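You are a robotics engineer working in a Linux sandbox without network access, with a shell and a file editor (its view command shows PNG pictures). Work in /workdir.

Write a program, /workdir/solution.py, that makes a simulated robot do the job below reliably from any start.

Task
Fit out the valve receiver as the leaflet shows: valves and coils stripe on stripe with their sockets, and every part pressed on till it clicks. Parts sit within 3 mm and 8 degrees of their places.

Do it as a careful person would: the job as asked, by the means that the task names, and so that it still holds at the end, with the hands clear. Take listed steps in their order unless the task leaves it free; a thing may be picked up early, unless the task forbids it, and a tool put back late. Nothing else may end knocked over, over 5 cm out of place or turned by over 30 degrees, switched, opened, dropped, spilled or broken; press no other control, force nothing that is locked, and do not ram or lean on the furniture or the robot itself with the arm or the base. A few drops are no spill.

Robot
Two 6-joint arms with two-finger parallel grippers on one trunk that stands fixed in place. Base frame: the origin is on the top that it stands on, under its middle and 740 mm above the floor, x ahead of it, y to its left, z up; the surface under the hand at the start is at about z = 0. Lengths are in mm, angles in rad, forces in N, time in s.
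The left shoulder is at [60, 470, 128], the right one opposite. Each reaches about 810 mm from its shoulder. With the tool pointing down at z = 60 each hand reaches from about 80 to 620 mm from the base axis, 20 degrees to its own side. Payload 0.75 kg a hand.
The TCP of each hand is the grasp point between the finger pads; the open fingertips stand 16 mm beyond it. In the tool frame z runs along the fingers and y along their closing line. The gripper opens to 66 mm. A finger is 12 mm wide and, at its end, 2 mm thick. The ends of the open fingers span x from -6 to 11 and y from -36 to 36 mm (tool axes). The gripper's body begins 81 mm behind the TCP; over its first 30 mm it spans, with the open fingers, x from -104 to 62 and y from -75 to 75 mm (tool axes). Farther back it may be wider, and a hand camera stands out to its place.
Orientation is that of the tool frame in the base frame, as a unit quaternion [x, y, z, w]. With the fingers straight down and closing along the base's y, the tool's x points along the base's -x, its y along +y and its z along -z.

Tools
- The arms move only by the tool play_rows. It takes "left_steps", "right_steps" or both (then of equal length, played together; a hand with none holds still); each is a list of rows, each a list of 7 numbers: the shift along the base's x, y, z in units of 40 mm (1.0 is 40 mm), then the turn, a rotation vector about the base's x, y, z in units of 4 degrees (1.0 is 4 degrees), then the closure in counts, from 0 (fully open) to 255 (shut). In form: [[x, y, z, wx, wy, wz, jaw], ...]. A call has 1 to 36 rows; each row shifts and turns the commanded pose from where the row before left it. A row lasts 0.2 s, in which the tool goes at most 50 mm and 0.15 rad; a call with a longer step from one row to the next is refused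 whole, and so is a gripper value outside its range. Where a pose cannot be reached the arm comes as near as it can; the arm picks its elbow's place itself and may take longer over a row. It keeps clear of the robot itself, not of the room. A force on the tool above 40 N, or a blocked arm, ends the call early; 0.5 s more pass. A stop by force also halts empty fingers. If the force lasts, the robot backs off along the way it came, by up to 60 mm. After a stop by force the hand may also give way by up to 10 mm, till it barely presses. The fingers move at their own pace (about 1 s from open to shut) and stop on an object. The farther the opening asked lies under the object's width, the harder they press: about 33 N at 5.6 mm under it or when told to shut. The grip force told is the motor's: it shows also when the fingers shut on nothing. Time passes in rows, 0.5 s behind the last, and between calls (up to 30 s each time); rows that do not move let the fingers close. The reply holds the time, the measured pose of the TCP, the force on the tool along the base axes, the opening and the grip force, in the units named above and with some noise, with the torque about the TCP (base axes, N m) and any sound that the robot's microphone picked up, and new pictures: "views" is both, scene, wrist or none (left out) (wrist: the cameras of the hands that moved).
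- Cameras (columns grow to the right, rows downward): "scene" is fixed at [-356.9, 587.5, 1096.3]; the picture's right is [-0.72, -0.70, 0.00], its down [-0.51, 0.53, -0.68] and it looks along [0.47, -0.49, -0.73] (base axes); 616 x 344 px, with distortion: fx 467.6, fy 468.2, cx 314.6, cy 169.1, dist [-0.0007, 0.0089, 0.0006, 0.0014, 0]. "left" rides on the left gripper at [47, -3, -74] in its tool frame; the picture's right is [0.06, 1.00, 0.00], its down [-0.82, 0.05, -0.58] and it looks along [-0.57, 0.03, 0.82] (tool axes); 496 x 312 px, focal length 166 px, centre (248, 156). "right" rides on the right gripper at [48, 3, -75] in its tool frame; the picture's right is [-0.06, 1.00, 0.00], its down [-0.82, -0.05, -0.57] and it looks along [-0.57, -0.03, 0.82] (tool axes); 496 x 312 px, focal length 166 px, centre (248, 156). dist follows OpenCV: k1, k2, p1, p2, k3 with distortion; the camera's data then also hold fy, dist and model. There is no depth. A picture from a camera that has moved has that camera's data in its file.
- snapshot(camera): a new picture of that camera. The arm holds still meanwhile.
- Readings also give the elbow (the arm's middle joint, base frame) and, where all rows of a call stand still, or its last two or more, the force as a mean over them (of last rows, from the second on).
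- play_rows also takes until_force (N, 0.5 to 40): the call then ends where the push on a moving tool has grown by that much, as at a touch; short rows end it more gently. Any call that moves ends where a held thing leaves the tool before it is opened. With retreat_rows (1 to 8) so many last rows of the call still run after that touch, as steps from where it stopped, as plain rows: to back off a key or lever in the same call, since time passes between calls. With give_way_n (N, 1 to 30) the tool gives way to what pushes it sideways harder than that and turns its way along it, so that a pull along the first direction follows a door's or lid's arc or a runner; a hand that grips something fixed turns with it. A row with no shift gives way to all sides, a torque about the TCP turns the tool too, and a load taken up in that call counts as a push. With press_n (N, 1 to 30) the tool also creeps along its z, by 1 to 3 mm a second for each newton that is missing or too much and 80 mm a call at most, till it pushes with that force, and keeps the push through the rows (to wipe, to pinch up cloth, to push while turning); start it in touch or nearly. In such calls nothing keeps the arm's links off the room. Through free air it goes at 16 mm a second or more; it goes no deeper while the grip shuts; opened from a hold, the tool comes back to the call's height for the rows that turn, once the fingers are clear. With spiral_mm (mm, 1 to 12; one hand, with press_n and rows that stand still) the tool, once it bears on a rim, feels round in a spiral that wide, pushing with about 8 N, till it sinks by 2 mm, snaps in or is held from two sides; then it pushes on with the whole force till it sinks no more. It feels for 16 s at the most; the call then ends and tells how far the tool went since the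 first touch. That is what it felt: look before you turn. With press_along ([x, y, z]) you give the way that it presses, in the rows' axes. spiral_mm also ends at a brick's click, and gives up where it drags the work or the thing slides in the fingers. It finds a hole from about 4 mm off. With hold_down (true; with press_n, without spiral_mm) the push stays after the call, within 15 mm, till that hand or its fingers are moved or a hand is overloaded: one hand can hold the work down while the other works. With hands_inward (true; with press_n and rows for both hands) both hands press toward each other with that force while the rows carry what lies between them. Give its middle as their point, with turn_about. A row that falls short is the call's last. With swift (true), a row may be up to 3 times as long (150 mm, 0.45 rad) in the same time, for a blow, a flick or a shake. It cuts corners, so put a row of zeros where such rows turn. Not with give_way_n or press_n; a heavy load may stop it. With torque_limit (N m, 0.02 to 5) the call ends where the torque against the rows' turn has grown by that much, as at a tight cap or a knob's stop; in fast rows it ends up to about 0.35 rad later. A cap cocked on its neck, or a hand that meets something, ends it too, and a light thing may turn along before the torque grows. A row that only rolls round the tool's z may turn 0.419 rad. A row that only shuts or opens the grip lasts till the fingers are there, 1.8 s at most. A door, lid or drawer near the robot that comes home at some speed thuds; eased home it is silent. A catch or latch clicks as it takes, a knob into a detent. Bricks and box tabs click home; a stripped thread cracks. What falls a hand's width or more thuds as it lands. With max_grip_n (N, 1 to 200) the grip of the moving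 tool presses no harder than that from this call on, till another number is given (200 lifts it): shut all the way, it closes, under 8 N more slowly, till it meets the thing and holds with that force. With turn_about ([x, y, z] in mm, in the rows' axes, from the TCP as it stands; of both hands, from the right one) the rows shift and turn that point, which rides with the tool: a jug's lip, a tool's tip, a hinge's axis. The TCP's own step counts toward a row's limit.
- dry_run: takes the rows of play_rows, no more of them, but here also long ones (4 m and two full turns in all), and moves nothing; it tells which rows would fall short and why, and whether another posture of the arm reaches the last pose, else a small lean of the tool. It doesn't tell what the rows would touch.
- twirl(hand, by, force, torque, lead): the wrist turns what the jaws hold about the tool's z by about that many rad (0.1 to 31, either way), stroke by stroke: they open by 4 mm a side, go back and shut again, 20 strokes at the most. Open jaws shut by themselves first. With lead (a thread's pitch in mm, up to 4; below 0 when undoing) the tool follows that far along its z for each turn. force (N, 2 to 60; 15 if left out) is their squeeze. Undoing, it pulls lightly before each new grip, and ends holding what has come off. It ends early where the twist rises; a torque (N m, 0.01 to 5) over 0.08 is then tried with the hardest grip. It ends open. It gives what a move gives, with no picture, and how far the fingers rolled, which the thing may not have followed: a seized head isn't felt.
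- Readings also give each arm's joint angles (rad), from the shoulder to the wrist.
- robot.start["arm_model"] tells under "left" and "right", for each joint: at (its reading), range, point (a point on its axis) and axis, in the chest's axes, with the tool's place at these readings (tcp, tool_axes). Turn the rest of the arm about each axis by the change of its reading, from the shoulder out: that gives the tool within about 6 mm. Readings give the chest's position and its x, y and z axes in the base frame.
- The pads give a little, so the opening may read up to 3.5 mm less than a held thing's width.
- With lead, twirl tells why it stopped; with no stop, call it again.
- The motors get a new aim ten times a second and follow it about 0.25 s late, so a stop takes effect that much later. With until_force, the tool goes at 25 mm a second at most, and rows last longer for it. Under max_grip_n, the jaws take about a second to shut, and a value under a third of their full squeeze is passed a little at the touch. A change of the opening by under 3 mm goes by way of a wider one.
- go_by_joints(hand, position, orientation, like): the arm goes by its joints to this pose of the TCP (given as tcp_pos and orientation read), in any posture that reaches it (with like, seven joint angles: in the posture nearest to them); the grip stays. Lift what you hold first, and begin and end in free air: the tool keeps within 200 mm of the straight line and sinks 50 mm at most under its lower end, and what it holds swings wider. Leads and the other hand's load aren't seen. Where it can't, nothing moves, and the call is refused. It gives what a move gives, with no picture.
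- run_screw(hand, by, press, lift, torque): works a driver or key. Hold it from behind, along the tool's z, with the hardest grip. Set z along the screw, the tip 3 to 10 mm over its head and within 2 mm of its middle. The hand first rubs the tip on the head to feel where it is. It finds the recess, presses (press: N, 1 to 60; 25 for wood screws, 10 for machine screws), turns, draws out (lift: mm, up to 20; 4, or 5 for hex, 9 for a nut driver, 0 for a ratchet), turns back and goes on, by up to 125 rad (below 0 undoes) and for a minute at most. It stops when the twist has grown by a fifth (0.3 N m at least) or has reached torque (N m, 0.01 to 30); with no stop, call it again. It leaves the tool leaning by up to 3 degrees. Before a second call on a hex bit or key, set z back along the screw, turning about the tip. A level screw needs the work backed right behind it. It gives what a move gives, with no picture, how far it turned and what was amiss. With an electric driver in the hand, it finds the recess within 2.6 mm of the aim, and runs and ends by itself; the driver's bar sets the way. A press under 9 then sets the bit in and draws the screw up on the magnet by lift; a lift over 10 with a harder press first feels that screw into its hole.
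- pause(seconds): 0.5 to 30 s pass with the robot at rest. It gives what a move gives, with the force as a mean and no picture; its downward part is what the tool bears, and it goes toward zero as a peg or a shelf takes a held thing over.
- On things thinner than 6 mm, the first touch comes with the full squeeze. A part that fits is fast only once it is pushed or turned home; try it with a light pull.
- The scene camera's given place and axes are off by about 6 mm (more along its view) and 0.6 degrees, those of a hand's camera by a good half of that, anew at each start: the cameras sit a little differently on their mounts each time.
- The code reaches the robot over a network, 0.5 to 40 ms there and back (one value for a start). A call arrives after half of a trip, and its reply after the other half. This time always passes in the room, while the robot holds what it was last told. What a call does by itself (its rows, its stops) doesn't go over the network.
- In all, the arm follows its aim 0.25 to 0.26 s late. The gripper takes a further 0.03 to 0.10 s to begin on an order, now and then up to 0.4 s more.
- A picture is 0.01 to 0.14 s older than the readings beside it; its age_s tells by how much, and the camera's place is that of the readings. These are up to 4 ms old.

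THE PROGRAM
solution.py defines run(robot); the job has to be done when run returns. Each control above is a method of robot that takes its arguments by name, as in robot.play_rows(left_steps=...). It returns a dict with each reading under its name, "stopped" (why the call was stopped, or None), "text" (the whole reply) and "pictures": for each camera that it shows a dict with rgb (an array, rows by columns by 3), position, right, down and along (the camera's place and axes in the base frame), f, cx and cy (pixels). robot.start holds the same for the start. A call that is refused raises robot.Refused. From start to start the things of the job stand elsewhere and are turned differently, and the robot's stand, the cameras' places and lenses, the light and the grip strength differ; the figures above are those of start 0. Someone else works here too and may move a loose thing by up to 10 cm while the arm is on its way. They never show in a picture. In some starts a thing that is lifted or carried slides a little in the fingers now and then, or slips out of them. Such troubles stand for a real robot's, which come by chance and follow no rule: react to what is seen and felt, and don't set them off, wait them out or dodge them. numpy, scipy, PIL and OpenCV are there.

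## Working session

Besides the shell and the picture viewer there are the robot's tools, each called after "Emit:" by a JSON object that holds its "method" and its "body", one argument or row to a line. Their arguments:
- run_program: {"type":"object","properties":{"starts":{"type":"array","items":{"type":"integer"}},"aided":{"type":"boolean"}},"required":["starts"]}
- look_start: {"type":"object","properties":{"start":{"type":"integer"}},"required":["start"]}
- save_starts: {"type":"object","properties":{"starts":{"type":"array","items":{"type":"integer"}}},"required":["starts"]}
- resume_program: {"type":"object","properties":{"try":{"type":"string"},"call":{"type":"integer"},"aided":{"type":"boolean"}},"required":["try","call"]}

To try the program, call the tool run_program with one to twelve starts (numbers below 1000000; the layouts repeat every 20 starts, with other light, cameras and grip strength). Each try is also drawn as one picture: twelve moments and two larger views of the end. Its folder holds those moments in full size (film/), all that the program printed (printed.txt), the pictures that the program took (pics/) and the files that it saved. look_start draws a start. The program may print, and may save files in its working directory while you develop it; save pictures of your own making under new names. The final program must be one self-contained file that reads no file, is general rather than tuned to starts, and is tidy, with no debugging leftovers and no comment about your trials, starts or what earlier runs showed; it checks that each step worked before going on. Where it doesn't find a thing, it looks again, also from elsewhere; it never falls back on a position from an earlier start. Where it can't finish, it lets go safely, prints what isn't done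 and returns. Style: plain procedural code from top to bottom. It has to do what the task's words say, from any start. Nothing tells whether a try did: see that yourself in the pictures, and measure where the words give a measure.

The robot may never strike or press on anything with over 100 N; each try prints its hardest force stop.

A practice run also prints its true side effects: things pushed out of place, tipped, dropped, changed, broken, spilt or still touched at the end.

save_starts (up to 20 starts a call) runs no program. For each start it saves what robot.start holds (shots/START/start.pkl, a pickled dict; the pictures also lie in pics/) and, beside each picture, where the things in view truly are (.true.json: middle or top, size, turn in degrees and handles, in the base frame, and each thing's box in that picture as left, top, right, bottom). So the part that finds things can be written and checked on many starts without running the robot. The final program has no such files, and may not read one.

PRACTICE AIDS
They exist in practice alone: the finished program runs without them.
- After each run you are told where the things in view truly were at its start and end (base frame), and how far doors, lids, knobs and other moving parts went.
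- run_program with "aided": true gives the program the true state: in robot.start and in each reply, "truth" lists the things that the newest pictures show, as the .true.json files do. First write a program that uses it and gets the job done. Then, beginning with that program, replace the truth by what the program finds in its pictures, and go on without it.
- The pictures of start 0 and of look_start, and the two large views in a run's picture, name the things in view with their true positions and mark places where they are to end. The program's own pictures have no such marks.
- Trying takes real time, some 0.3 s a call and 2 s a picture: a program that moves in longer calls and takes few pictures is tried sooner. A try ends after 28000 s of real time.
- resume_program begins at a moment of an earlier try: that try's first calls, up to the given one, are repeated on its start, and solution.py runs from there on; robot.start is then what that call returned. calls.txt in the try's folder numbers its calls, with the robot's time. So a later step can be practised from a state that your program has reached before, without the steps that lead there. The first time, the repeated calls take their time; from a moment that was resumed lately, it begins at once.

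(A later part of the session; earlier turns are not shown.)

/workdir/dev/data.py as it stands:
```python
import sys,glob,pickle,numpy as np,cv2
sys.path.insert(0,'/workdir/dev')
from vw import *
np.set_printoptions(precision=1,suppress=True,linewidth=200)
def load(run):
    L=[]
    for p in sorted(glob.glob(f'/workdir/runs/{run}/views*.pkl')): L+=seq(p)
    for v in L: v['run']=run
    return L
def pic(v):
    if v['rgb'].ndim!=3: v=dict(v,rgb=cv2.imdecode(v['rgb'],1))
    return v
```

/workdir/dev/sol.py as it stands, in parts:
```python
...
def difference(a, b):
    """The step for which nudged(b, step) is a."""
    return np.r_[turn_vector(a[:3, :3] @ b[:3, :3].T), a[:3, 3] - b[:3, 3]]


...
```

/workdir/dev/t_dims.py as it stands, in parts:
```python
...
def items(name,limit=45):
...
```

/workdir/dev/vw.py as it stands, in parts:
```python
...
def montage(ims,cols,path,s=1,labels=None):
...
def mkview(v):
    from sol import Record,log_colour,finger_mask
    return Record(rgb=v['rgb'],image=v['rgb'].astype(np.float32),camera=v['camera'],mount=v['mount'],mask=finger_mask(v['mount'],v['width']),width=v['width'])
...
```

```bash
cd /workdir; for s in 20 21 22 23 24 25 26 27 28 29; do echo "== $s"; cat runs/015_start$s/notes.txt | cut -c1-200; done; python3 - <<'E'
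import pickle
st=pickle.load(open('/workdir/runs/015_start20/start.pkl','rb'))
print(st.keys())
for t in st['truth']: print(t)
p=st['pictures']['scene'];print({k:v for k,v in p.items() if k!='rgb'})
E
```

```text
== 20
0 0 start 0.69 0.47
0 0 start 0.67 0.37
36 72 survey [0.45 0.46 0.35 0.35 0.41 0.36 0.45 0.41 0.33 0.35 0.28 0.35 0.32 0.36 0.34 0.31]
43 86 END
== 21
0 0 start 0.64 0.47
0 0 start 0.68 0.47
35 53 survey [0.49 0.43 0.44 0.45 0.39 0.45 0.44 0.47 0.45 0.46 0.48 0.40 0.51 0.47 0.45 0.45]
35 53 END
== 22
0 0 start 0.70 0.43
0 0 start 0.70 0.51
35 57 survey [0.33 0.36 0.35 0.35 0.33 0.34 0.45 0.41 0.53 0.50 0.50 0.49 0.42 0.44 0.46 0.48]
35 57 END
== 23
0 0 start 0.63 0.44
0 0 start 0.68 0.47
35 54 survey [0.37 0.36 0.39 0.34 0.26 0.33 0.37 0.43 0.30 0.30 0.33 0.43 0.37 0.42 0.42 0.40]
35 54 END
== 24
0 0 start 0.73 0.46
0 0 start 0.64 0.45
35 54 survey [0.46 0.39 0.44 0.40 0.43 0.44 0.39 0.34 0.42 0.31 0.38 0.45 0.39 0.46 0.48 0.44]
35 54 END
== 25
0 0 start 0.65 0.52
0 0 start 0.73 0.50
36 64 survey [0.50 0.39 0.41 0.47 0.34 0.38 0.35 0.46 0.50 0.54 0.45 0.52 0.43 0.42 0.41 0.49]
36 64 END
== 26
0 0 start 0.63 0.40
0 0 start 0.70 0.43
35 63 survey [0.35 0.35 0.33 0.36 0.31 0.31 0.27 0.34 0.28 0.42 0.44 0.45 0.41 0.45 0.36 0.34]
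35 63 END
== 27
0 0 start 0.71 0.43
0 0 start 0.68 0.47
35 58 survey [0.45 0.41 0.49 0.45 0.44 0.48 0.43 0.45 0.39 0.47 0.44 0.48 0.38 0.46 0.40 0.41]
35 58 END
== 28
0 0 start 0.68 0.46
0 0 start 0.75 0.47
35 57 survey [0.43 0.40 0.40 0.36 0.40 0.48 0.39 0.54 0.49 0.48 0.49 0.28 0.44 0.41 0.48 0.37]
35 57 END
== 29
0 0 start 0.69 0.51
0 0 start 0.73 0.48
35 56 survey [0.49 0.41 0.39 0.39 0.37 0.33 0.43 0.28 0.43 0.47 0.45 0.39 0.37 0.44 0.42 0.35]
35 56 END
dict_keys(['stopped', 'text', 'time', 'left_tcp_pos', 'left_orientation', 'left_ft_force', 'left_ft_torque', 'left_gripper_width', 'left_grasp_force', 'left_joint angles', 'left_elbow', 'right_tcp_pos', 'right_orientation', 'right_ft_force', 'right_ft_torque', 'right_gripper_width', 'right_grasp_force', 'right_joint angles', 'right_elbow', 'chest position', 'chest axes', 'truth', 'pictures', 'arm_model'])
{'name': 'small valve', 'centre': [541.0, 170.0, 21.0], 'size': [30.0, 30.0, 82.0], 'yaw': -74.0, 'tilt': 77, 'foot_top_z': [-8.0, 49.0]}
{'name': 'small valve', 'centre': [228.0, -11.0, 24.0], 'size': [30.0, 30.0, 82.0], 'yaw': -87.0, 'tilt': 92, 'foot_top_z': [7.0, 40.0]}
{'name': 'tall valve', 'centre': [420.0, -369.0, 24.0], 'size': [42.0, 45.0, 112.0], 'yaw': 71.0, 'tilt': 102, 'foot_top_z': [-10.0, 58.0]}
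{'name': 'black metal valve', 'centre': [176.0, -260.0, 42.0], 'size': [32.0, 32.0, 84.0], 'yaw': 109.0, 'tilt': 0, 'foot_top_z': [0.0, 84.0]}
{'name': 'red coil', 'centre': [419.0, -251.0, 25.0], 'size': [33.0, 33.0, 80.0], 'yaw': -31.0, 'tilt': 89, 'foot_top_z': [7.0, 42.0]}
{'name': 'green coil', 'centre': [514.0, -135.0, 24.0], 'size': [33.0, 33.0, 80.0], 'yaw': 57.0, 'tilt': 91, 'foot_top_z': [7.0, 41.0]}
{'name': 'blue crystal', 'centre': [250.0, -278.0, 14.0], 'size': [21.0, 10.0, 39.0], 'yaw': -48.0, 'tilt': 90, 'foot_top_z': [9.0, 19.0]}
{'name': 'yellow crystal', 'centre': [559.0, -398.0, 5.0], 'size': [21.0, 10.0, 39.0], 'yaw': -17.0, 'tilt': 90, 'foot_top_z': [0.0, 10.0]}
{'name': 'screening can', 'centre': [292.0, 202.0, 56.0], 'size': [42.0, 42.0, 93.0], 'yaw': 109.0, 'tilt': 0, 'foot_top_z': [9.0, 102.0]}
{'name': 'fluted knob', 'centre': [235.0, 78.0, 20.0], 'size': [30.0, 30.0, 21.0], 'yaw': 1.0, 'tilt': 0, 'foot_top_z': [9.0, 30.0]}
{'name': 'screening can', 'centre': [162.0, 135.0, 20.0], 'size': [42.0, 42.0, 93.0], 'yaw': 98.0, 'tilt': 90, 'foot_top_z': [-8.0, 49.0]}
{'name': 'fluted knob', 'centre': [504.0, 44.0, 20.0], 'size': [30.0, 30.0, 21.0], 'yaw': -80.0, 'tilt': 0, 'foot_top_z': [9.0, 30.0]}
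{'name': 'receiver chassis', 'centre': [374.0, -64.0, 65.0], 'size': [290.0, 176.0, 112.0], 'yaw': -90.0, 'tilt': 0, 'foot_top_z': [9.0, 121.0]}
{'name': 'blue work board', 'centre': [374.0, -64.0, 13.0], 'size': [580.0, 320.0, 25.0], 'yaw': -90.0, 'tilt': 0, 'foot_top_z': [0.0, 25.0]}
{'name': 'receiver leaflet', 'centre': [668.0, -28.0, 133.0], 'size': [420.0, 193.0, 265.0], 'yaw': -90.0, 'tilt': 0, 'foot_top_z': [0.0, 265.0]}
{'name': 'orange t-shirt', 'centre': [278.0, 398.0, 51.0], 'corners': [[162.0, 332.0, 21.0], [307.0, 282.0, 27.0], [396.0, 409.0, 41.0], [264.0, 525.0, 5.0]], 'top_z': 150.0, 'own_corners': [[279.0, 484.0, 1.0], [250.0, 446.0, 2.0], [187.0, 320.0, 1.0], [207.0, 464.0, 1.0]], 'lies_open': 0.11, 'neck': [241.0, 344.0, 77.0]}
{'position': array([-357.7,  631.2, 1060.3]), 'right': array([-0.7374, -0.6754,  0.    ]), 'down': array([-0.4775,  0.5213, -0.7073]), 'along': array([ 0.4777, -0.5216, -0.7069]), 'f': 467.6, 'cx': 314.6, 'cy': 169.1, 'fy': 468.2, 'dist': array([-0.0007,  0.0089,  0.0006,  0.0014,  0.    ]), 'model': 'radial', 'age_s': 0.048}
```

```bash
cd /workdir; python3 - <<'E'
import sys;sys.path.insert(0,'dev')
from data import *
L=load('015_start20');print(len(L))
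montage([pic(v)['rgb'] for v in L[:16]],4,'v/s20.png',1,[f"{i} {v['side']} {v['q']:.2f}" for i,v in enumerate(L[:16])])
E
```

```text
19
```

View /workdir/v/s20.png

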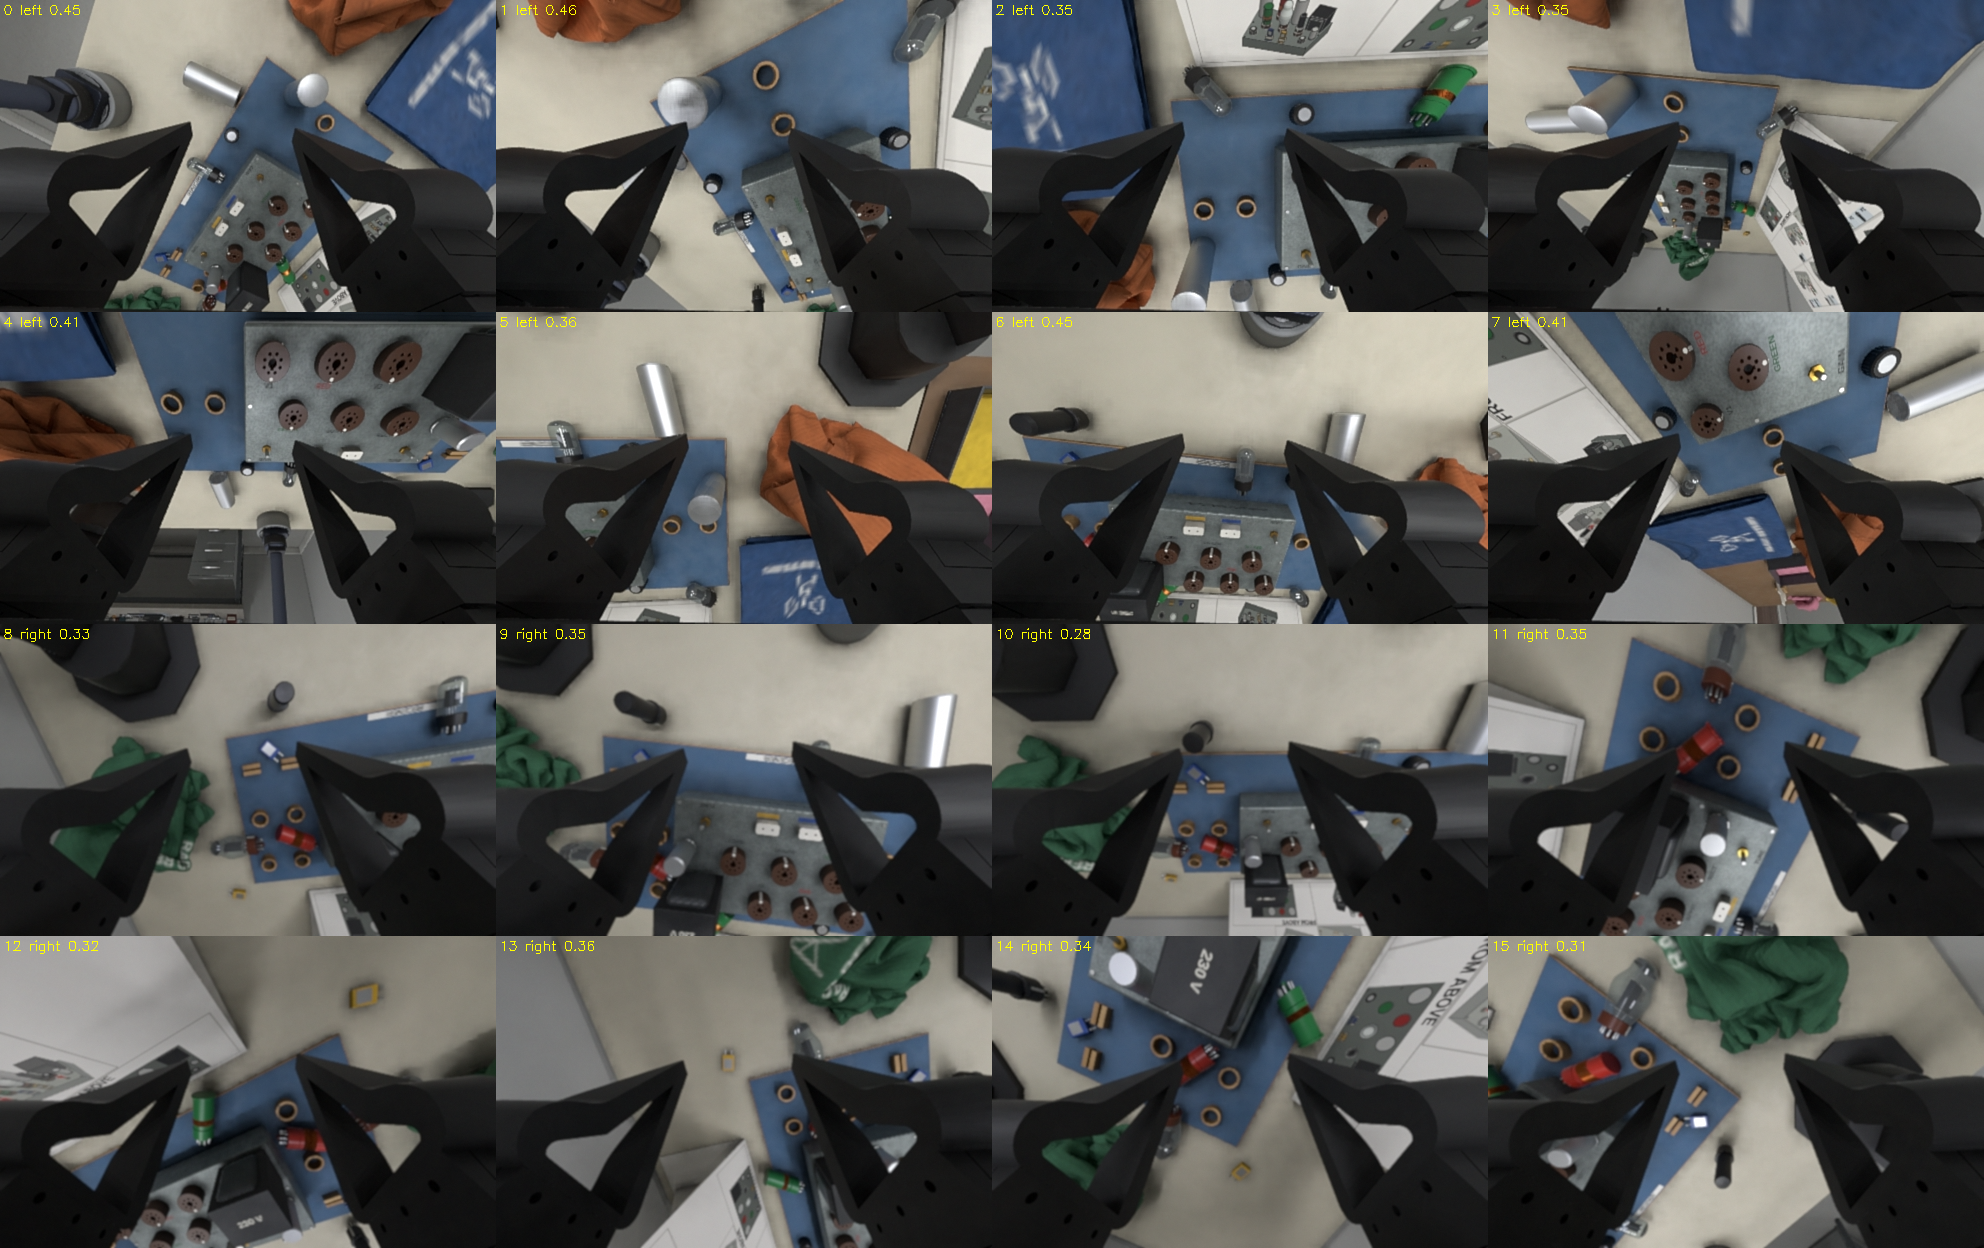

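Emit:
{"method": "run_program", "body": {
  "starts": [30,31,32,33,34,35,36,37,38,39],
  "aided": true
}}

```text
start 30: the program ran to its end; ended at 55 s after 35 calls; force stops 0; side effects: none; picture: runs/016_start30/film.png
truly, at the start (base frame, mm): small valve middle [501.0, 128.0, 24.0], turned 100.0 degrees; small valve middle [220.0, 201.0, 23.0], turned 66.0 degrees; tall valve middle [485.0, -351.0, 30.0], turned -18.0 degrees; black metal valve middle [544.0, -333.0, 42.0], turned 88.0 degrees; red coil middle [222.0, -13.0, 24.0], turned 82.0 degrees; green coil middle [313.0, -382.0, 16.0], turned -131.0 degrees; blue crystal middle [404.0, -355.0, 14.0], turned 127.0 degrees; yellow crystal middle [231.0, 28.0, 14.0], turned 95.0 degrees; screening can middle [519.0, 3.0, 56.0], turned 156.0 degrees; fluted knob middle [351.0, 252.0, 11.0], turned -159.0 degrees; screening can middle [437.0, 155.0, 56.0], turned -172.0 degrees; fluted knob middle [222.0, -78.0, 20.0], turned -67.0 degrees; receiver chassis middle [374.0, -64.0, 65.0], turned -90.0 degrees; blue work board middle [374.0, -64.0, 13.0], turned -90.0 degrees; green t-shirt middle [329.0, -518.0, 42.0], its own corners (two of the hem, then the upper outer ends) [[293.0, -397.0, 2.0], [195.0, -551.0, 11.0], [266.0, -576.0, 11.0], [343.0, -465.0, 1.0]], the middle of its top edge [277.0, -623.0, 8.0], 12% lying open; receiver leaflet middle [659.0, -64.0, 133.0], turned -90.0 degrees
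truly, at the end (base frame, mm): small valve middle [501.0, 128.0, 24.0], turned 100.0 degrees; small valve middle [220.0, 201.0, 23.0], turned 66.0 degrees; tall valve middle [485.0, -351.0, 30.0], turned -18.0 degrees; black metal valve middle [544.0, -333.0, 42.0], turned 88.0 degrees; red coil middle [222.0, -13.0, 24.0], turned 82.0 degrees; green coil middle [313.0, -382.0, 16.0], turned -131.0 degrees; blue crystal middle [404.0, -355.0, 14.0], turned 127.0 degrees; yellow crystal middle [231.0, 28.0, 14.0], turned 95.0 degrees; screening can middle [519.0, 3.0, 56.0], turned 156.0 degrees; fluted knob middle [351.0, 252.0, 11.0], turned -159.0 degrees; screening can middle [437.0, 155.0, 56.0], turned -172.0 degrees; fluted knob middle [222.0, -78.0, 20.0], turned -67.0 degrees; orange t-shirt middle [278.0, 398.0, 51.0], its own corners (two of the hem, then the upper outer ends) [[279.0, 484.0, 1.0], [250.0, 446.0, 2.0], [187.0, 320.0, 1.0], [207.0, 464.0, 1.0]], the middle of its top edge [241.0, 344.0, 77.0], 11% lying open; green t-shirt middle [329.0, -518.0, 42.0], its own corners (two of the hem, then the upper outer ends) [[293.0, -397.0, 2.0], [195.0, -551.0, 11.0], [266.0, -576.0, 11.0], [343.0, -465.0, 1.0]], the middle of its top edge [277.0, -623.0, 8.0], 12% lying open; grey caddy middle [319.0, 688.0, 21.0], turned -90.0 degrees; folded blue t-shirt middle [582.0, 387.0, 29.0], turned -89.0 degrees
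MemAvailable:    3023620 kB ['VmHWM:\t  155496 kB\n']
real 53 cpu 2 calls 35 views 16 seated 0

start 31: the program ran to its end; ended at 55 s after 35 calls; force stops 0; side effects: none; picture: runs/016_start31/film.png
truly, at the start (base frame, mm): small valve middle [223.0, 81.0, 24.0], turned 30.0 degrees; small valve middle [305.0, 214.0, 24.0], turned -53.0 degrees; tall valve middle [216.0, -192.0, 29.0], turned -6.0 degrees; black metal valve middle [550.0, -326.0, 42.0], turned 118.0 degrees; red coil middle [207.0, 8.0, 23.0], turned -54.0 degrees; green coil middle [532.0, -391.0, 40.0], turned 164.0 degrees; yellow crystal middle [188.0, -91.0, 5.0], turned 111.0 degrees; screening can middle [520.0, 14.0, 56.0], turned 127.0 degrees; fluted knob middle [223.0, 197.0, 20.0], turned -171.0 degrees; screening can middle [512.0, 121.0, 56.0], turned -126.0 degrees; fluted knob middle [107.0, 12.0, 11.0], turned -152.0 degrees; receiver chassis middle [374.0, -64.0, 65.0], turned -90.0 degrees; blue work board middle [374.0, -64.0, 13.0], turned -90.0 degrees; green t-shirt middle [328.0, -518.0, 42.0], its own corners (two of the hem, then the upper outer ends) [[292.0, -397.0, 2.0], [195.0, -551.0, 11.0], [265.0, -576.0, 11.0], [342.0, -465.0, 1.0]], the middle of its top edge [277.0, -623.0, 8.0], 12% lying open; receiver leaflet middle [659.0, -64.0, 133.0], turned -90.0 degrees; orange t-shirt middle [278.0, 398.0, 51.0], its own corners (two of the hem, then the upper outer ends) [[279.0, 484.0, 1.0], [250.0, 446.0, 2.0], [187.0, 320.0, 1.0], [208.0, 464.0, 1.0]], the middle of its top edge [241.0, 344.0, 77.0], 11% lying open
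truly, at the end (base frame, mm): small valve middle [223.0, 81.0, 24.0], turned 30.0 degrees; small valve middle [305.0, 214.0, 24.0], turned -53.0 degrees; tall valve middle [216.0, -192.0, 29.0], turned -6.0 degrees; black metal valve middle [550.0, -326.0, 42.0], turned 118.0 degrees; red coil middle [207.0, 8.0, 23.0], turned -54.0 degrees; green coil middle [532.0, -391.0, 40.0], turned 164.0 degrees; blue crystal middle [185.0, -307.0, 5.0], turned -2.0 degrees; yellow crystal middle [188.0, -91.0, 5.0], turned 111.0 degrees; screening can middle [520.0, 14.0, 56.0], turned 127.0 degrees; fluted knob middle [223.0, 197.0, 20.0], turned -171.0 degrees; screening can middle [512.0, 121.0, 56.0], turned -126.0 degrees; fluted knob middle [107.0, 12.0, 11.0], turned -152.0 degrees; orange t-shirt middle [278.0, 398.0, 51.0], its own corners (two of the hem, then the upper outer ends) [[279.0, 484.0, 1.0], [250.0, 446.0, 2.0], [187.0, 320.0, 1.0], [208.0, 464.0, 1.0]], the middle of its top edge [241.0, 344.0, 77.0], 11% lying open; green t-shirt middle [328.0, -518.0, 42.0], its own corners (two of the hem, then the upper outer ends) [[292.0, -397.0, 2.0], [195.0, -551.0, 11.0], [265.0, -576.0, 11.0], [342.0, -465.0, 1.0]], the middle of its top edge [277.0, -623.0, 8.0], 12% lying open; grey caddy middle [319.0, 688.0, 21.0], turned -90.0 degrees; folded blue t-shirt middle [583.0, 387.0, 29.0], turned -89.0 degrees
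MemAvailable:    2968528 kB ['VmHWM:\t  155512 kB\n']
real 58 cpu 2 calls 35 views 16 seated 0

start 32: the program ran to its end; ended at 52 s after 35 calls; force stops 0; side effects: none; picture: runs/016_start32/film.png
truly, at the start (base frame, mm): small valve middle [146.0, 45.0, 15.0], turned -10.0 degrees; small valve middle [549.0, -85.0, 15.0], turned 2.0 degrees; tall valve middle [445.0, -369.0, 22.0], turned 75.0 degrees; black metal valve middle [550.0, -325.0, 42.0], turned 2.0 degrees; red coil middle [245.0, -71.0, 25.0], turned 34.0 degrees; green coil middle [177.0, -59.0, 40.0], turned 121.0 degrees; blue crystal middle [192.0, -304.0, 5.0], turned -10.0 degrees; yellow crystal middle [378.0, -388.0, 5.0], turned -179.0 degrees; screening can middle [557.0, 189.0, 47.0], turned -99.0 degrees; fluted knob middle [241.0, 219.0, 20.0], turned 30.0 degrees; screening can middle [488.0, 152.0, 56.0], turned 35.0 degrees; fluted knob middle [315.0, 122.0, 20.0], turned 150.0 degrees; receiver chassis middle [374.0, -64.0, 65.0], turned -90.0 degrees; blue work board middle [374.0, -64.0, 13.0], turned -90.0 degrees; green t-shirt middle [328.0, -518.0, 42.0], its own corners (two of the hem, then the upper outer ends) [[292.0, -397.0, 2.0], [195.0, -551.0, 11.0], [265.0, -576.0, 11.0], [342.0, -465.0, 1.0]], the middle of its top edge [277.0, -623.0, 8.0], 12% lying open; receiver leaflet middle [659.0, -64.0, 133.0], turned -90.0 degrees
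truly, at the end (base frame, mm): small valve middle [146.0, 45.0, 15.0], turned -10.0 degrees; small valve middle [549.0, -85.0, 15.0], turned 2.0 degrees; tall valve middle [445.0, -369.0, 22.0], turned 75.0 degrees; black metal valve middle [550.0, -325.0, 42.0], turned 2.0 degrees; red coil middle [245.0, -71.0, 25.0], turned 34.0 degrees; green coil middle [177.0, -59.0, 40.0], turned 121.0 degrees; blue crystal middle [192.0, -304.0, 5.0], turned -10.0 degrees; yellow crystal middle [378.0, -388.0, 5.0], turned -179.0 degrees; screening can middle [557.0, 189.0, 47.0], turned -99.0 degrees; fluted knob middle [241.0, 219.0, 20.0], turned 30.0 degrees; screening can middle [488.0, 152.0, 56.0], turned 35.0 degrees; fluted knob middle [315.0, 122.0, 20.0], turned 150.0 degrees; orange t-shirt middle [278.0, 398.0, 51.0], its own corners (two of the hem, then the upper outer ends) [[279.0, 484.0, 1.0], [250.0, 446.0, 2.0], [187.0, 320.0, 1.0], [208.0, 464.0, 1.0]], the middle of its top edge [241.0, 344.0, 77.0], 11% lying open; green t-shirt middle [328.0, -518.0, 42.0], its own corners (two of the hem, then the upper outer ends) [[292.0, -397.0, 2.0], [195.0, -551.0, 11.0], [265.0, -576.0, 11.0], [342.0, -465.0, 1.0]], the middle of its top edge [277.0, -623.0, 8.0], 12% lying open; grey caddy middle [319.0, 688.0, 21.0], turned -90.0 degrees; folded blue t-shirt middle [583.0, 387.0, 29.0], turned -89.0 degrees
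MemAvailable:    3310876 kB ['VmHWM:\t  155484 kB\n']
real 49 cpu 3 calls 35 views 16 seated 0

start 33: the program ran to its end; ended at 54 s after 35 calls; force stops 0; side effects: none; picture: runs/016_start33/film.png
truly, at the start (base frame, mm): small valve middle [490.0, 112.0, 24.0], turned 180.0 degrees; small valve middle [499.0, -119.0, 24.0], turned 179.0 degrees; tall valve middle [311.0, -340.0, 30.0], turned 68.0 degrees; black metal valve middle [495.0, -384.0, 42.0], turned -139.0 degrees; red coil middle [236.0, -257.0, 27.0], turned -101.0 degrees; green coil middle [504.0, -15.0, 25.0], turned -1.0 degrees; blue crystal middle [264.0, -186.0, 14.0], turned -60.0 degrees; yellow crystal middle [533.0, -247.0, 14.0], turned -22.0 degrees; screening can middle [431.0, 197.0, 56.0], turned 36.0 degrees; fluted knob middle [198.0, 229.0, 11.0], turned 46.0 degrees; screening can middle [295.0, 141.0, 56.0], turned -104.0 degrees; fluted knob middle [151.0, -90.0, 11.0], turned 106.0 degrees; receiver chassis middle [374.0, -64.0, 65.0], turned -90.0 degrees; blue work board middle [374.0, -64.0, 13.0], turned -90.0 degrees; orange t-shirt middle [278.0, 398.0, 51.0], its own corners (two of the hem, then the upper outer ends) [[279.0, 484.0, 1.0], [250.0, 446.0, 2.0], [187.0, 320.0, 1.0], [207.0, 464.0, 1.0]], the middle of its top edge [241.0, 344.0, 77.0], 11% lying open; receiver leaflet middle [659.0, -64.0, 133.0], turned -90.0 degrees
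truly, at the end (base frame, mm): small valve middle [490.0, 112.0, 24.0], turned 180.0 degrees; small valve middle [499.0, -119.0, 24.0], turned 179.0 degrees; tall valve middle [311.0, -340.0, 30.0], turned 68.0 degrees; black metal valve middle [495.0, -384.0, 42.0], turned -139.0 degrees; red coil middle [236.0, -257.0, 27.0], turned -101.0 degrees; green coil middle [504.0, -15.0, 25.0], turned -1.0 degrees; blue crystal middle [264.0, -186.0, 14.0], turned -60.0 degrees; yellow crystal middle [533.0, -247.0, 14.0], turned -22.0 degrees; screening can middle [431.0, 197.0, 56.0], turned 36.0 degrees; fluted knob middle [198.0, 229.0, 11.0], turned 46.0 degrees; screening can middle [295.0, 141.0, 56.0], turned -104.0 degrees; fluted knob middle [151.0, -90.0, 11.0], turned 106.0 degrees; orange t-shirt middle [278.0, 398.0, 51.0], its own corners (two of the hem, then the upper outer ends) [[279.0, 484.0, 1.0], [250.0, 446.0, 2.0], [187.0, 320.0, 1.0], [207.0, 464.0, 1.0]], the middle of its top edge [241.0, 344.0, 77.0], 11% lying open; green t-shirt middle [329.0, -518.0, 42.0], its own corners (two of the hem, then the upper outer ends) [[293.0, -397.0, 2.0], [195.0, -551.0, 11.0], [265.0, -576.0, 11.0], [343.0, -464.0, 1.0]], the middle of its top edge [277.0, -623.0, 8.0], 12% lying open; grey caddy middle [319.0, 688.0, 21.0], turned -90.0 degrees; folded blue t-shirt middle [582.0, 387.0, 29.0], turned -89.0 degrees
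MemAvailable:    2952380 kB ['VmHWM:\t  155680 kB\n']
real 56 cpu 2 calls 35 views 16 seated 0

start 34: the program ran to its end; ended at 54 s after 35 calls; force stops 0; side effects: none; picture: runs/016_start34/film.png
truly, at the start (base frame, mm): small valve middle [141.0, 119.0, 15.0], turned -3.0 degrees; small valve middle [272.0, 179.0, 24.0], turned -149.0 degrees; tall valve middle [281.0, -282.0, 31.0], turned 95.0 degrees; black metal valve middle [207.0, -219.0, 22.0], turned -89.0 degrees; red coil middle [374.0, -334.0, 51.0], turned 150.0 degrees; green coil middle [227.0, -87.0, 24.0], turned 62.0 degrees; blue crystal middle [448.0, -388.0, 5.0], turned 103.0 degrees; yellow crystal middle [528.0, -294.0, 14.0], turned 127.0 degrees; screening can middle [522.0, 198.0, 56.0], turned -18.0 degrees; fluted knob middle [519.0, -38.0, 20.0], turned 180.0 degrees; screening can middle [449.0, 145.0, 56.0], turned -137.0 degrees; fluted knob middle [116.0, -18.0, 11.0], turned -63.0 degrees; receiver chassis middle [374.0, -64.0, 65.0], turned -90.0 degrees; blue work board middle [374.0, -64.0, 13.0], turned -90.0 degrees; green t-shirt middle [329.0, -518.0, 42.0], its own corners (two of the hem, then the upper outer ends) [[293.0, -397.0, 2.0], [195.0, -551.0, 11.0], [266.0, -576.0, 11.0], [343.0, -464.0, 1.0]], the middle of its top edge [277.0, -623.0, 8.0], 12% lying open; receiver leaflet middle [666.0, -61.0, 133.0], turned -90.0 degrees
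truly, at the end (base frame, mm): small valve middle [272.0, 179.0, 24.0], turned -149.0 degrees; tall valve middle [281.0, -282.0, 31.0], turned 95.0 degrees; black metal valve middle [207.0, -219.0, 22.0], turned -89.0 degrees; red coil middle [374.0, -334.0, 51.0], turned 150.0 degrees; green coil middle [227.0, -87.0, 24.0], turned 62.0 degrees; blue crystal middle [448.0, -388.0, 5.0], turned 103.0 degrees; yellow crystal middle [528.0, -294.0, 14.0], turned 127.0 degrees; screening can middle [522.0, 198.0, 56.0], turned -18.0 degrees; fluted knob middle [519.0, -38.0, 20.0], turned 180.0 degrees; screening can middle [449.0, 145.0, 56.0], turned -137.0 degrees; fluted knob middle [116.0, -18.0, 11.0], turned -63.0 degrees; orange t-shirt middle [278.0, 398.0, 51.0], its own corners (two of the hem, then the upper outer ends) [[279.0, 484.0, 1.0], [250.0, 446.0, 2.0], [187.0, 320.0, 1.0], [207.0, 464.0, 1.0]], the middle of its top edge [241.0, 344.0, 77.0], 11% lying open; green t-shirt middle [329.0, -518.0, 42.0], its own corners (two of the hem, then the upper outer ends) [[293.0, -397.0, 2.0], [195.0, -551.0, 11.0], [266.0, -576.0, 11.0], [343.0, -464.0, 1.0]], the middle of its top edge [277.0, -623.0, 8.0], 12% lying open; folded blue t-shirt middle [582.0, 387.0, 29.0], turned -89.0 degrees; folded blue t-shirt middle [588.0, 394.0, 10.0], turned -91.0 degrees; receiver chassis middle [374.0, -64.0, 65.0], turned -90.0 degrees
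MemAvailable:    3175320 kB ['VmHWM:\t  155648 kB\n']
real 50 cpu 3 calls 35 views 16 seated 0

start 35: the program ran to its end; ended at 53 s after 35 calls; force stops 0; side effects: none; picture: runs/016_start35/film.png
truly, at the start (base frame, mm): small valve middle [467.0, 169.0, 24.0], turned 53.0 degrees; small valve middle [154.0, 129.0, 15.0], turned 91.0 degrees; tall valve middle [526.0, -374.0, 21.0], turned 128.0 degrees; black metal valve middle [509.0, -164.0, 24.0], turned -82.0 degrees; red coil middle [203.0, -10.0, 40.0], turned -50.0 degrees; green coil middle [320.0, -327.0, 24.0], turned 1.0 degrees; blue crystal middle [425.0, -293.0, 14.0], turned -117.0 degrees; yellow crystal middle [408.0, -326.0, 14.0], turned 79.0 degrees; screening can middle [301.0, 131.0, 56.0], turned 13.0 degrees; fluted knob middle [196.0, 229.0, 11.0], turned -4.0 degrees; screening can middle [503.0, 21.0, 56.0], turned 11.0 degrees; fluted knob middle [225.0, -182.0, 20.0], turned -106.0 degrees; receiver chassis middle [374.0, -64.0, 65.0], turned -90.0 degrees; blue work board middle [374.0, -64.0, 13.0], turned -90.0 degrees; orange t-shirt middle [278.0, 398.0, 51.0], its own corners (two of the hem, then the upper outer ends) [[279.0, 484.0, 1.0], [250.0, 446.0, 2.0], [187.0, 320.0, 1.0], [208.0, 464.0, 1.0]], the middle of its top edge [241.0, 344.0, 77.0], 11% lying open; receiver leaflet middle [659.0, -64.0, 133.0], turned -90.0 degrees
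truly, at the end (base frame, mm): small valve middle [467.0, 169.0, 24.0], turned 53.0 degrees; small valve middle [154.0, 129.0, 15.0], turned 91.0 degrees; tall valve middle [526.0, -374.0, 21.0], turned 128.0 degrees; black metal valve middle [509.0, -164.0, 24.0], turned -82.0 degrees; red coil middle [203.0, -10.0, 40.0], turned -50.0 degrees; green coil middle [320.0, -327.0, 24.0], turned 1.0 degrees; blue crystal middle [425.0, -293.0, 14.0], turned -117.0 degrees; yellow crystal middle [408.0, -326.0, 14.0], turned 79.0 degrees; screening can middle [301.0, 131.0, 56.0], turned 13.0 degrees; fluted knob middle [196.0, 229.0, 11.0], turned -4.0 degrees; screening can middle [503.0, 21.0, 56.0], turned 11.0 degrees; fluted knob middle [225.0, -182.0, 20.0], turned -106.0 degrees; orange t-shirt middle [278.0, 398.0, 51.0], its own corners (two of the hem, then the upper outer ends) [[279.0, 484.0, 1.0], [250.0, 446.0, 2.0], [187.0, 320.0, 1.0], [208.0, 464.0, 1.0]], the middle of its top edge [241.0, 344.0, 77.0], 11% lying open; green t-shirt middle [328.0, -518.0, 42.0], its own corners (two of the hem, then the upper outer ends) [[292.0, -397.0, 2.0], [195.0, -551.0, 11.0], [265.0, -576.0, 11.0], [342.0, -465.0, 1.0]], the middle of its top edge [277.0, -623.0, 8.0], 12% lying open; grey caddy middle [319.0, 688.0, 21.0], turned -90.0 degrees; folded blue t-shirt middle [583.0, 387.0, 29.0], turned -89.0 degrees
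MemAvailable:    3077256 kB ['VmHWM:\t  155648 kB\n']
real 49 cpu 3 calls 35 views 16 seated 0

start 36: the program ran to its end; ended at 57 s after 36 calls; force stops 0; side effects: none; picture: runs/016_start36/film.png
truly, at the start (base frame, mm): small valve middle [217.0, 14.0, 24.0], turned -165.0 degrees; small valve middle [451.0, 136.0, 24.0], turned -41.0 degrees; tall valve middle [447.0, -344.0, 30.0], turned -51.0 degrees; black metal valve middle [531.0, -292.0, 23.0], turned 66.0 degrees; red coil middle [438.0, -230.0, 29.0], turned -76.0 degrees; green coil middle [547.0, -368.0, 40.0], turned 63.0 degrees; blue crystal middle [180.0, -302.0, 5.0], turned -78.0 degrees; yellow crystal middle [194.0, -84.0, 5.0], turned 123.0 degrees; screening can middle [243.0, 259.0, 47.0], turned -93.0 degrees; fluted knob middle [247.0, 68.0, 20.0], turned -172.0 degrees; screening can middle [238.0, 144.0, 56.0], turned -112.0 degrees; fluted knob middle [176.0, 0.0, 11.0], turned -67.0 degrees; orange t-shirt middle [278.0, 398.0, 51.0], its own corners (two of the hem, then the upper outer ends) [[279.0, 484.0, 1.0], [250.0, 446.0, 2.0], [187.0, 320.0, 1.0], [208.0, 464.0, 1.0]], the middle of its top edge [241.0, 344.0, 77.0], 11% lying open; green t-shirt middle [328.0, -518.0, 42.0], its own corners (two of the hem, then the upper outer ends) [[292.0, -397.0, 2.0], [195.0, -551.0, 11.0], [265.0, -576.0, 11.0], [342.0, -465.0, 1.0]], the middle of its top edge [277.0, -623.0, 8.0], 12% lying open; folded blue t-shirt middle [583.0, 387.0, 29.0], turned -89.0 degrees; folded blue t-shirt middle [588.0, 393.0, 10.0], turned -91.0 degrees
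truly, at the end (base frame, mm): small valve middle [217.0, 14.0, 24.0], turned -165.0 degrees; small valve middle [451.0, 136.0, 24.0], turned -41.0 degrees; tall valve middle [447.0, -344.0, 30.0], turned -51.0 degrees; black metal valve middle [531.0, -292.0, 23.0], turned 66.0 degrees; red coil middle [438.0, -230.0, 29.0], turned -76.0 degrees; green coil middle [547.0, -368.0, 40.0], turned 63.0 degrees; blue crystal middle [180.0, -302.0, 5.0], turned -78.0 degrees; yellow crystal middle [194.0, -84.0, 5.0], turned 123.0 degrees; screening can middle [243.0, 259.0, 47.0], turned -93.0 degrees; fluted knob middle [247.0, 68.0, 20.0], turned -172.0 degrees; screening can middle [238.0, 144.0, 56.0], turned -112.0 degrees; fluted knob middle [176.0, 0.0, 11.0], turned -67.0 degrees; orange t-shirt middle [278.0, 398.0, 51.0], its own corners (two of the hem, then the upper outer ends) [[279.0, 484.0, 1.0], [250.0, 446.0, 2.0], [187.0, 320.0, 1.0], [208.0, 464.0, 1.0]], the middle of its top edge [241.0, 344.0, 77.0], 11% lying open; green t-shirt middle [328.0, -518.0, 42.0], its own corners (two of the hem, then the upper outer ends) [[292.0, -397.0, 2.0], [195.0, -551.0, 11.0], [265.0, -576.0, 11.0], [342.0, -465.0, 1.0]], the middle of its top edge [277.0, -623.0, 8.0], 12% lying open; grey caddy middle [319.0, 688.0, 21.0], turned -90.0 degrees; folded blue t-shirt middle [583.0, 387.0, 29.0], turned -89.0 degrees
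MemAvailable:    3246616 kB ['VmHWM:\t  155660 kB\n']
real 47 cpu 2 calls 36 views 16 seated 0

start 37: the program ran to its end; ended at 96 s after 52 calls; force stops 0; side effects: none; picture: runs/016_start37/film.png
truly, at the start (base frame, mm): small valve middle [200.0, 285.0, 15.0], turned 109.0 degrees; small valve middle [451.0, 122.0, 24.0], turned 69.0 degrees; tall valve middle [304.0, -329.0, 30.0], turned -95.0 degrees; black metal valve middle [525.0, -161.0, 25.0], turned 85.0 degrees; red coil middle [229.0, -137.0, 25.0], turned 6.0 degrees; green coil middle [557.0, -364.0, 40.0], turned 149.0 degrees; blue crystal middle [215.0, -79.0, 14.0], turned 92.0 degrees; yellow crystal middle [193.0, -363.0, 5.0], turned -67.0 degrees; screening can middle [336.0, 272.0, 20.0], turned 0.0 degrees; fluted knob middle [514.0, 2.0, 20.0], turned -166.0 degrees; screening can middle [163.0, 3.0, 20.0], turned 78.0 degrees; fluted knob middle [504.0, 136.0, 20.0], turned 121.0 degrees; receiver chassis middle [374.0, -64.0, 65.0], turned -90.0 degrees; blue work board middle [374.0, -64.0, 13.0], turned -90.0 degrees; orange t-shirt middle [278.0, 398.0, 51.0], its own corners (two of the hem, then the upper outer ends) [[279.0, 484.0, 1.0], [250.0, 446.0, 2.0], [188.0, 321.0, 2.0], [208.0, 464.0, 1.0]], the middle of its top edge [241.0, 344.0, 77.0], 11% lying open; receiver leaflet middle [659.0, -64.0, 133.0], turned -90.0 degrees
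truly, at the end (base frame, mm): small valve middle [200.0, 285.0, 15.0], turned 109.0 degrees; small valve middle [451.0, 122.0, 24.0], turned 69.0 degrees; tall valve middle [304.0, -329.0, 30.0], turned -95.0 degrees; black metal valve middle [525.0, -161.0, 25.0], turned 85.0 degrees; red coil middle [229.0, -137.0, 25.0], turned 6.0 degrees; green coil middle [557.0, -364.0, 40.0], turned 149.0 degrees; blue crystal middle [215.0, -79.0, 14.0], turned 92.0 degrees; yellow crystal middle [193.0, -363.0, 5.0], turned -67.0 degrees; screening can middle [336.0, 272.0, 20.0], turned 0.0 degrees; fluted knob middle [514.0, 2.0, 20.0], turned -166.0 degrees; screening can middle [163.0, 3.0, 20.0], turned 78.0 degrees; fluted knob middle [504.0, 136.0, 20.0], turned 121.0 degrees; orange t-shirt middle [278.0, 398.0, 51.0], its own corners (two of the hem, then the upper outer ends) [[279.0, 484.0, 1.0], [250.0, 446.0, 2.0], [188.0, 321.0, 2.0], [208.0, 464.0, 1.0]], the middle of its top edge [241.0, 344.0, 77.0], 11% lying open; green t-shirt middle [328.0, -518.0, 42.0], its own corners (two of the hem, then the upper outer ends) [[292.0, -397.0, 2.0], [195.0, -551.0, 11.0], [265.0, -576.0, 11.0], [342.0, -465.0, 1.0]], the middle of its top edge [277.0, -623.0, 8.0], 12% lying open; grey caddy middle [319.0, 688.0, 21.0], turned -90.0 degrees; folded blue t-shirt middle [583.0, 387.0, 29.0], turned -89.0 degrees
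MemAvailable:    3398492 kB ['VmHWM:\t  205708 kB\n']
real 88 cpu 3 calls 52 views 22 seated 0

start 38: the program ran to its end; ended at 66 s after 35 calls; force stops 0; side effects: none; picture: runs/016_start38/film.png
truly, at the start (base frame, mm): small valve middle [231.0, -46.0, 24.0], turned -132.0 degrees; small valve middle [290.0, 247.0, 41.0], turned -40.0 degrees; tall valve middle [519.0, -258.0, 29.0], turned -150.0 degrees; black metal valve middle [316.0, -291.0, 24.0], turned 83.0 degrees; red coil middle [248.0, 43.0, 25.0], turned -177.0 degrees; green coil middle [517.0, -442.0, 16.0], turned -54.0 degrees; blue crystal middle [515.0, -13.0, 14.0], turned -49.0 degrees; yellow crystal middle [222.0, -292.0, 14.0], turned 35.0 degrees; screening can middle [401.0, 151.0, 56.0], turned 170.0 degrees; fluted knob middle [197.0, 103.0, 11.0], turned -108.0 degrees; screening can middle [500.0, 158.0, 56.0], turned -89.0 degrees; fluted knob middle [216.0, -103.0, 20.0], turned -152.0 degrees; receiver chassis middle [374.0, -64.0, 65.0], turned -90.0 degrees; blue work board middle [374.0, -64.0, 13.0], turned -90.0 degrees; orange t-shirt middle [278.0, 398.0, 51.0], its own corners (two of the hem, then the upper outer ends) [[279.0, 484.0, 1.0], [250.0, 446.0, 2.0], [187.0, 320.0, 1.0], [207.0, 464.0, 1.0]], the middle of its top edge [241.0, 344.0, 77.0], 11% lying open; green t-shirt middle [329.0, -518.0, 42.0], its own corners (two of the hem, then the upper outer ends) [[293.0, -397.0, 2.0], [195.0, -551.0, 11.0], [266.0, -576.0, 11.0], [343.0, -464.0, 1.0]], the middle of its top edge [277.0, -623.0, 8.0], 12% lying open
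truly, at the end (base frame, mm): small valve middle [231.0, -46.0, 24.0], turned -132.0 degrees; small valve middle [290.0, 247.0, 41.0], turned -40.0 degrees; tall valve middle [519.0, -258.0, 29.0], turned -150.0 degrees; black metal valve middle [316.0, -291.0, 24.0], turned 83.0 degrees; red coil middle [248.0, 43.0, 25.0], turned -177.0 degrees; green coil middle [517.0, -442.0, 16.0], turned -54.0 degrees; blue crystal middle [515.0, -13.0, 14.0], turned -49.0 degrees; yellow crystal middle [222.0, -292.0, 14.0], turned 35.0 degrees; screening can middle [401.0, 151.0, 56.0], turned 170.0 degrees; fluted knob middle [197.0, 103.0, 11.0], turned -108.0 degrees; screening can middle [500.0, 158.0, 56.0], turned -89.0 degrees; fluted knob middle [216.0, -103.0, 20.0], turned -152.0 degrees; orange t-shirt middle [278.0, 398.0, 51.0], its own corners (two of the hem, then the upper outer ends) [[279.0, 484.0, 1.0], [250.0, 446.0, 2.0], [187.0, 320.0, 1.0], [207.0, 464.0, 1.0]], the middle of its top edge [241.0, 344.0, 77.0], 11% lying open; green t-shirt middle [329.0, -518.0, 42.0], its own corners (two of the hem, then the upper outer ends) [[293.0, -397.0, 2.0], [195.0, -551.0, 11.0], [266.0, -576.0, 11.0], [343.0, -464.0, 1.0]], the middle of its top edge [277.0, -623.0, 8.0], 12% lying open; grey caddy middle [319.0, 688.0, 21.0], turned -90.0 degrees; folded blue t-shirt middle [582.0, 387.0, 29.0], turned -89.0 degrees
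MemAvailable:    3543584 kB ['VmHWM:\t  155672 kB\n']
real 58 cpu 3 calls 35 views 16 seated 0

start 39: the program ran to its end; ended at 67 s after 42 calls; force stops 0; side effects: none; picture: runs/016_start39/film.png
truly, at the start (base frame, mm): small valve middle [321.0, 279.0, 15.0], turned 1.0 degrees; small valve middle [202.0, 104.0, 41.0], turned -37.0 degrees; tall valve middle [506.0, -126.0, 30.0], turned 93.0 degrees; black metal valve middle [543.0, -372.0, 42.0], turned -159.0 degrees; red coil middle [179.0, -83.0, 40.0], turned -95.0 degrees; green coil middle [469.0, -281.0, 25.0], turned -89.0 degrees; blue crystal middle [210.0, -349.0, 13.0], turned -127.0 degrees; yellow crystal middle [221.0, -170.0, 14.0], turned -46.0 degrees; screening can middle [588.0, 202.0, 20.0], turned -88.0 degrees; fluted knob middle [145.0, 84.0, 11.0], turned 155.0 degrees; screening can middle [249.0, 46.0, 56.0], turned -179.0 degrees; fluted knob middle [515.0, -2.0, 20.0], turned 48.0 degrees; receiver chassis middle [374.0, -64.0, 65.0], turned -90.0 degrees; blue work board middle [374.0, -64.0, 13.0], turned -90.0 degrees; green t-shirt middle [328.0, -518.0, 42.0], its own corners (two of the hem, then the upper outer ends) [[292.0, -397.0, 2.0], [195.0, -551.0, 11.0], [265.0, -576.0, 11.0], [342.0, -465.0, 1.0]], the middle of its top edge [277.0, -623.0, 8.0], 12% lying open; receiver leaflet middle [655.0, -67.0, 133.0], turned -92.0 degrees
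truly, at the end (base frame, mm): small valve middle [321.0, 279.0, 15.0], turned 1.0 degrees; small valve middle [202.0, 104.0, 41.0], turned -37.0 degrees; tall valve middle [506.0, -126.0, 30.0], turned 93.0 degrees; black metal valve middle [543.0, -372.0, 42.0], turned -159.0 degrees; red coil middle [179.0, -83.0, 40.0], turned -95.0 degrees; green coil middle [469.0, -281.0, 25.0], turned -89.0 degrees; blue crystal middle [210.0, -349.0, 13.0], turned -127.0 degrees; yellow crystal middle [221.0, -170.0, 14.0], turned -46.0 degrees; screening can middle [588.0, 202.0, 20.0], turned -88.0 degrees; fluted knob middle [145.0, 84.0, 11.0], turned 155.0 degrees; screening can middle [249.0, 46.0, 56.0], turned -179.0 degrees; fluted knob middle [515.0, -2.0, 20.0], turned 48.0 degrees; orange t-shirt middle [278.0, 398.0, 51.0], its own corners (two of the hem, then the upper outer ends) [[279.0, 484.0, 1.0], [250.0, 446.0, 2.0], [187.0, 320.0, 1.0], [208.0, 464.0, 1.0]], the middle of its top edge [241.0, 345.0, 77.0], 11% lying open; green t-shirt middle [328.0, -518.0, 42.0], its own corners (two of the hem, then the upper outer ends) [[292.0, -397.0, 2.0], [195.0, -551.0, 11.0], [265.0, -576.0, 11.0], [342.0, -465.0, 1.0]], the middle of its top edge [277.0, -623.0, 8.0], 12% lying open; grey caddy middle [319.0, 688.0, 21.0], turned -90.0 degrees; folded blue t-shirt middle [583.0, 387.0, 29.0], turned -89.0 degrees
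MemAvailable:    3617540 kB ['VmHWM:\t  178336 kB\n']
real 61 cpu 3 calls 42 views 19 seated 0
```

```bash
cd /workdir; ls runs | tail -12; python3 - <<'E'
import sys;sys.path.insert(0,'dev')
from data import *
for s in range(20,40):
    run=('015' if s<30 else '016')+'_start%d'%s
    L=load(run);T=[]
    for v in L:
        for t in v['truth']: T=[u for u in T if u['name']!=t['name'] or np.linalg.norm(np.subtract(u['centre'],t['centre']))>15]+[t]
    short={'small valve':'sv','tall valve':'tv','black metal valve':'mv','red coil':'rc','green coil':'gc','blue crystal':'bx','yellow crystal':'yx','screening can':'can','fluted knob':'kn'}
    T=[t for t in T if t['name'] in short]
    print(s,len(L),len(T),'minq %.2f'%min(v['q'] for v in L),' '.join('%s:%d/z%d'%(short[t['name']],t['tilt'],t['centre'][2]) for t in sorted(T,key=lambda t:t['name']) if min(abs(t['tilt']),abs(t['tilt']-90))>3))
E
```

```text
015_start28
015_start29
016_start30
016_start31
016_start32
016_start33
016_start34
016_start35
016_start36
016_start37
016_start38
016_start39
20 19 12 minq 0.28 sv:77/z21 tv:102/z24
21 16 12 minq 0.39 mv:96/z24 tv:86/z29
22 16 12 minq 0.33 kn:20/z15 tv:84/z30
23 16 12 minq 0.26 sv:76/z21 tv:100/z22
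24 16 12 minq 0.31 mv:95/z24 kn:30/z16 gc:103/z25 sv:108/z23 tv:84/z30
25 16 12 minq 0.34 tv:86/z29
26 16 12 minq 0.27 sv:105/z21 tv:85/z21
27 16 12 minq 0.38 mv:95/z25 bx:69/z8 tv:84/z30
28 16 12 minq 0.28 mv:95/z24 tv:84/z30
29 16 12 minq 0.28 tv:84/z30
30 16 12 minq 0.25 tv:84/z30
31 16 12 minq 0.25 rc:99/z23 tv:80/z29
32 16 12 minq 0.38 tv:96/z22
33 16 12 minq 0.35 rc:97/z27 tv:84/z30
34 16 12 minq 0.35 mv:106/z22 tv:83/z31
35 16 12 minq 0.34 mv:95/z24
36 16 12 minq 0.33 mv:106/z23 rc:79/z29 tv:84/z30
37 22 12 minq 0.30 mv:94/z25 tv:84/z30
38 16 12 minq 0.25 mv:95/z24 tv:80/z29
39 19 12 minq 0.00 bx:107/z13 tv:84/z30
```

```bash
cd /workdir; cat > dev/surv.py <<'E'
from data import *
import sol as S, os
SHORT={'small valve':'sv','tall valve':'tv','black metal valve':'mv','red coil':'rc','green coil':'gc','blue crystal':'bx','yellow crystal':'yx','screening can':'can','fluted knob':'kn'}
def runof(s): return ('015' if s<30 else '016')+'_start%d'%s
def survey(s,n=16):
    L=load(runof(s));cams=pickle.load(open(f'/workdir/runs/{runof(s)}/cams.pkl','rb'));T=[];V=[]
    for v,c in zip(L,cams):
        for t in v['truth']: T=[u for u in T if u['name']!=t['name'] or np.linalg.norm(np.subtract(u['centre'],t['centre']))>15]+[t]
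        w=mkview(pic(v));w.fitted=w.camera;w.camera=c;w.quality=v['q'];w.side=v['side'];V.append(w)
    return V[:n],T
def start(s): return pickle.load(open(f'/workdir/runs/{runof(s)}/start.pkl','rb'))
E
python3 - <<'E'
import sys;sys.path.insert(0,'/workdir/dev')
from surv import *
montage([start(s)['pictures']['scene']['rgb'] for s in (20,23,27,28,36,39)],2,'v/sc.png',1.3)
for s in (20,26,30,39):
    V,T=survey(s,30)
    print(s,[ '%.1f/%.2f'%(np.linalg.norm(d[3:]),np.degrees(np.linalg.norm(d[:3]))) for v in V for d in [S.difference(v.camera,v.fitted)]])
E
```

```text
20 ['0.3/0.09', '0.8/0.13', '0.8/0.12', '1.8/0.20', '0.6/0.11', '1.0/0.12', '1.6/0.13', '0.6/0.13', '3.9/0.44', '1.3/0.19', '2.3/0.22', '0.6/0.09', '0.9/0.15', '0.9/0.14', '1.7/0.03', '1.6/0.11', '0.9/0.10', '0.9/0.17', '0.8/0.09']
26 ['1.2/0.15', '0.6/0.14', '0.5/0.06', '0.6/0.16', '1.6/0.22', '1.9/0.10', '1.0/0.16', '0.8/0.15', '1.2/0.22', '1.3/0.12', '1.9/0.10', '0.2/0.05', '0.9/0.20', '0.5/0.11', '1.3/0.13', '0.6/0.10']
30 ['0.3/0.18', '1.5/0.15', '1.2/0.11', '1.1/0.19', '2.1/0.20', '1.8/0.08', '0.4/0.09', '1.4/0.21', '2.1/0.20', '1.5/0.15', '1.3/0.10', '1.6/0.16', '0.4/0.09', '0.8/0.03', '1.1/0.14', '0.6/0.20']
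39 ['2.2/0.14', '1.1/0.10', '3.6/0.58', '0.9/0.15', '1.0/0.18', '1.5/0.10', '0.9/0.11', '1.4/0.10', '1.5/0.18', '1.3/0.07', '1.5/0.19', '1.8/0.07', '1.1/0.20', '1.4/0.14', '1.0/0.15', '1.6/0.19', '1.1/0.23', '1.4/0.20', '0.0/0.00']
```

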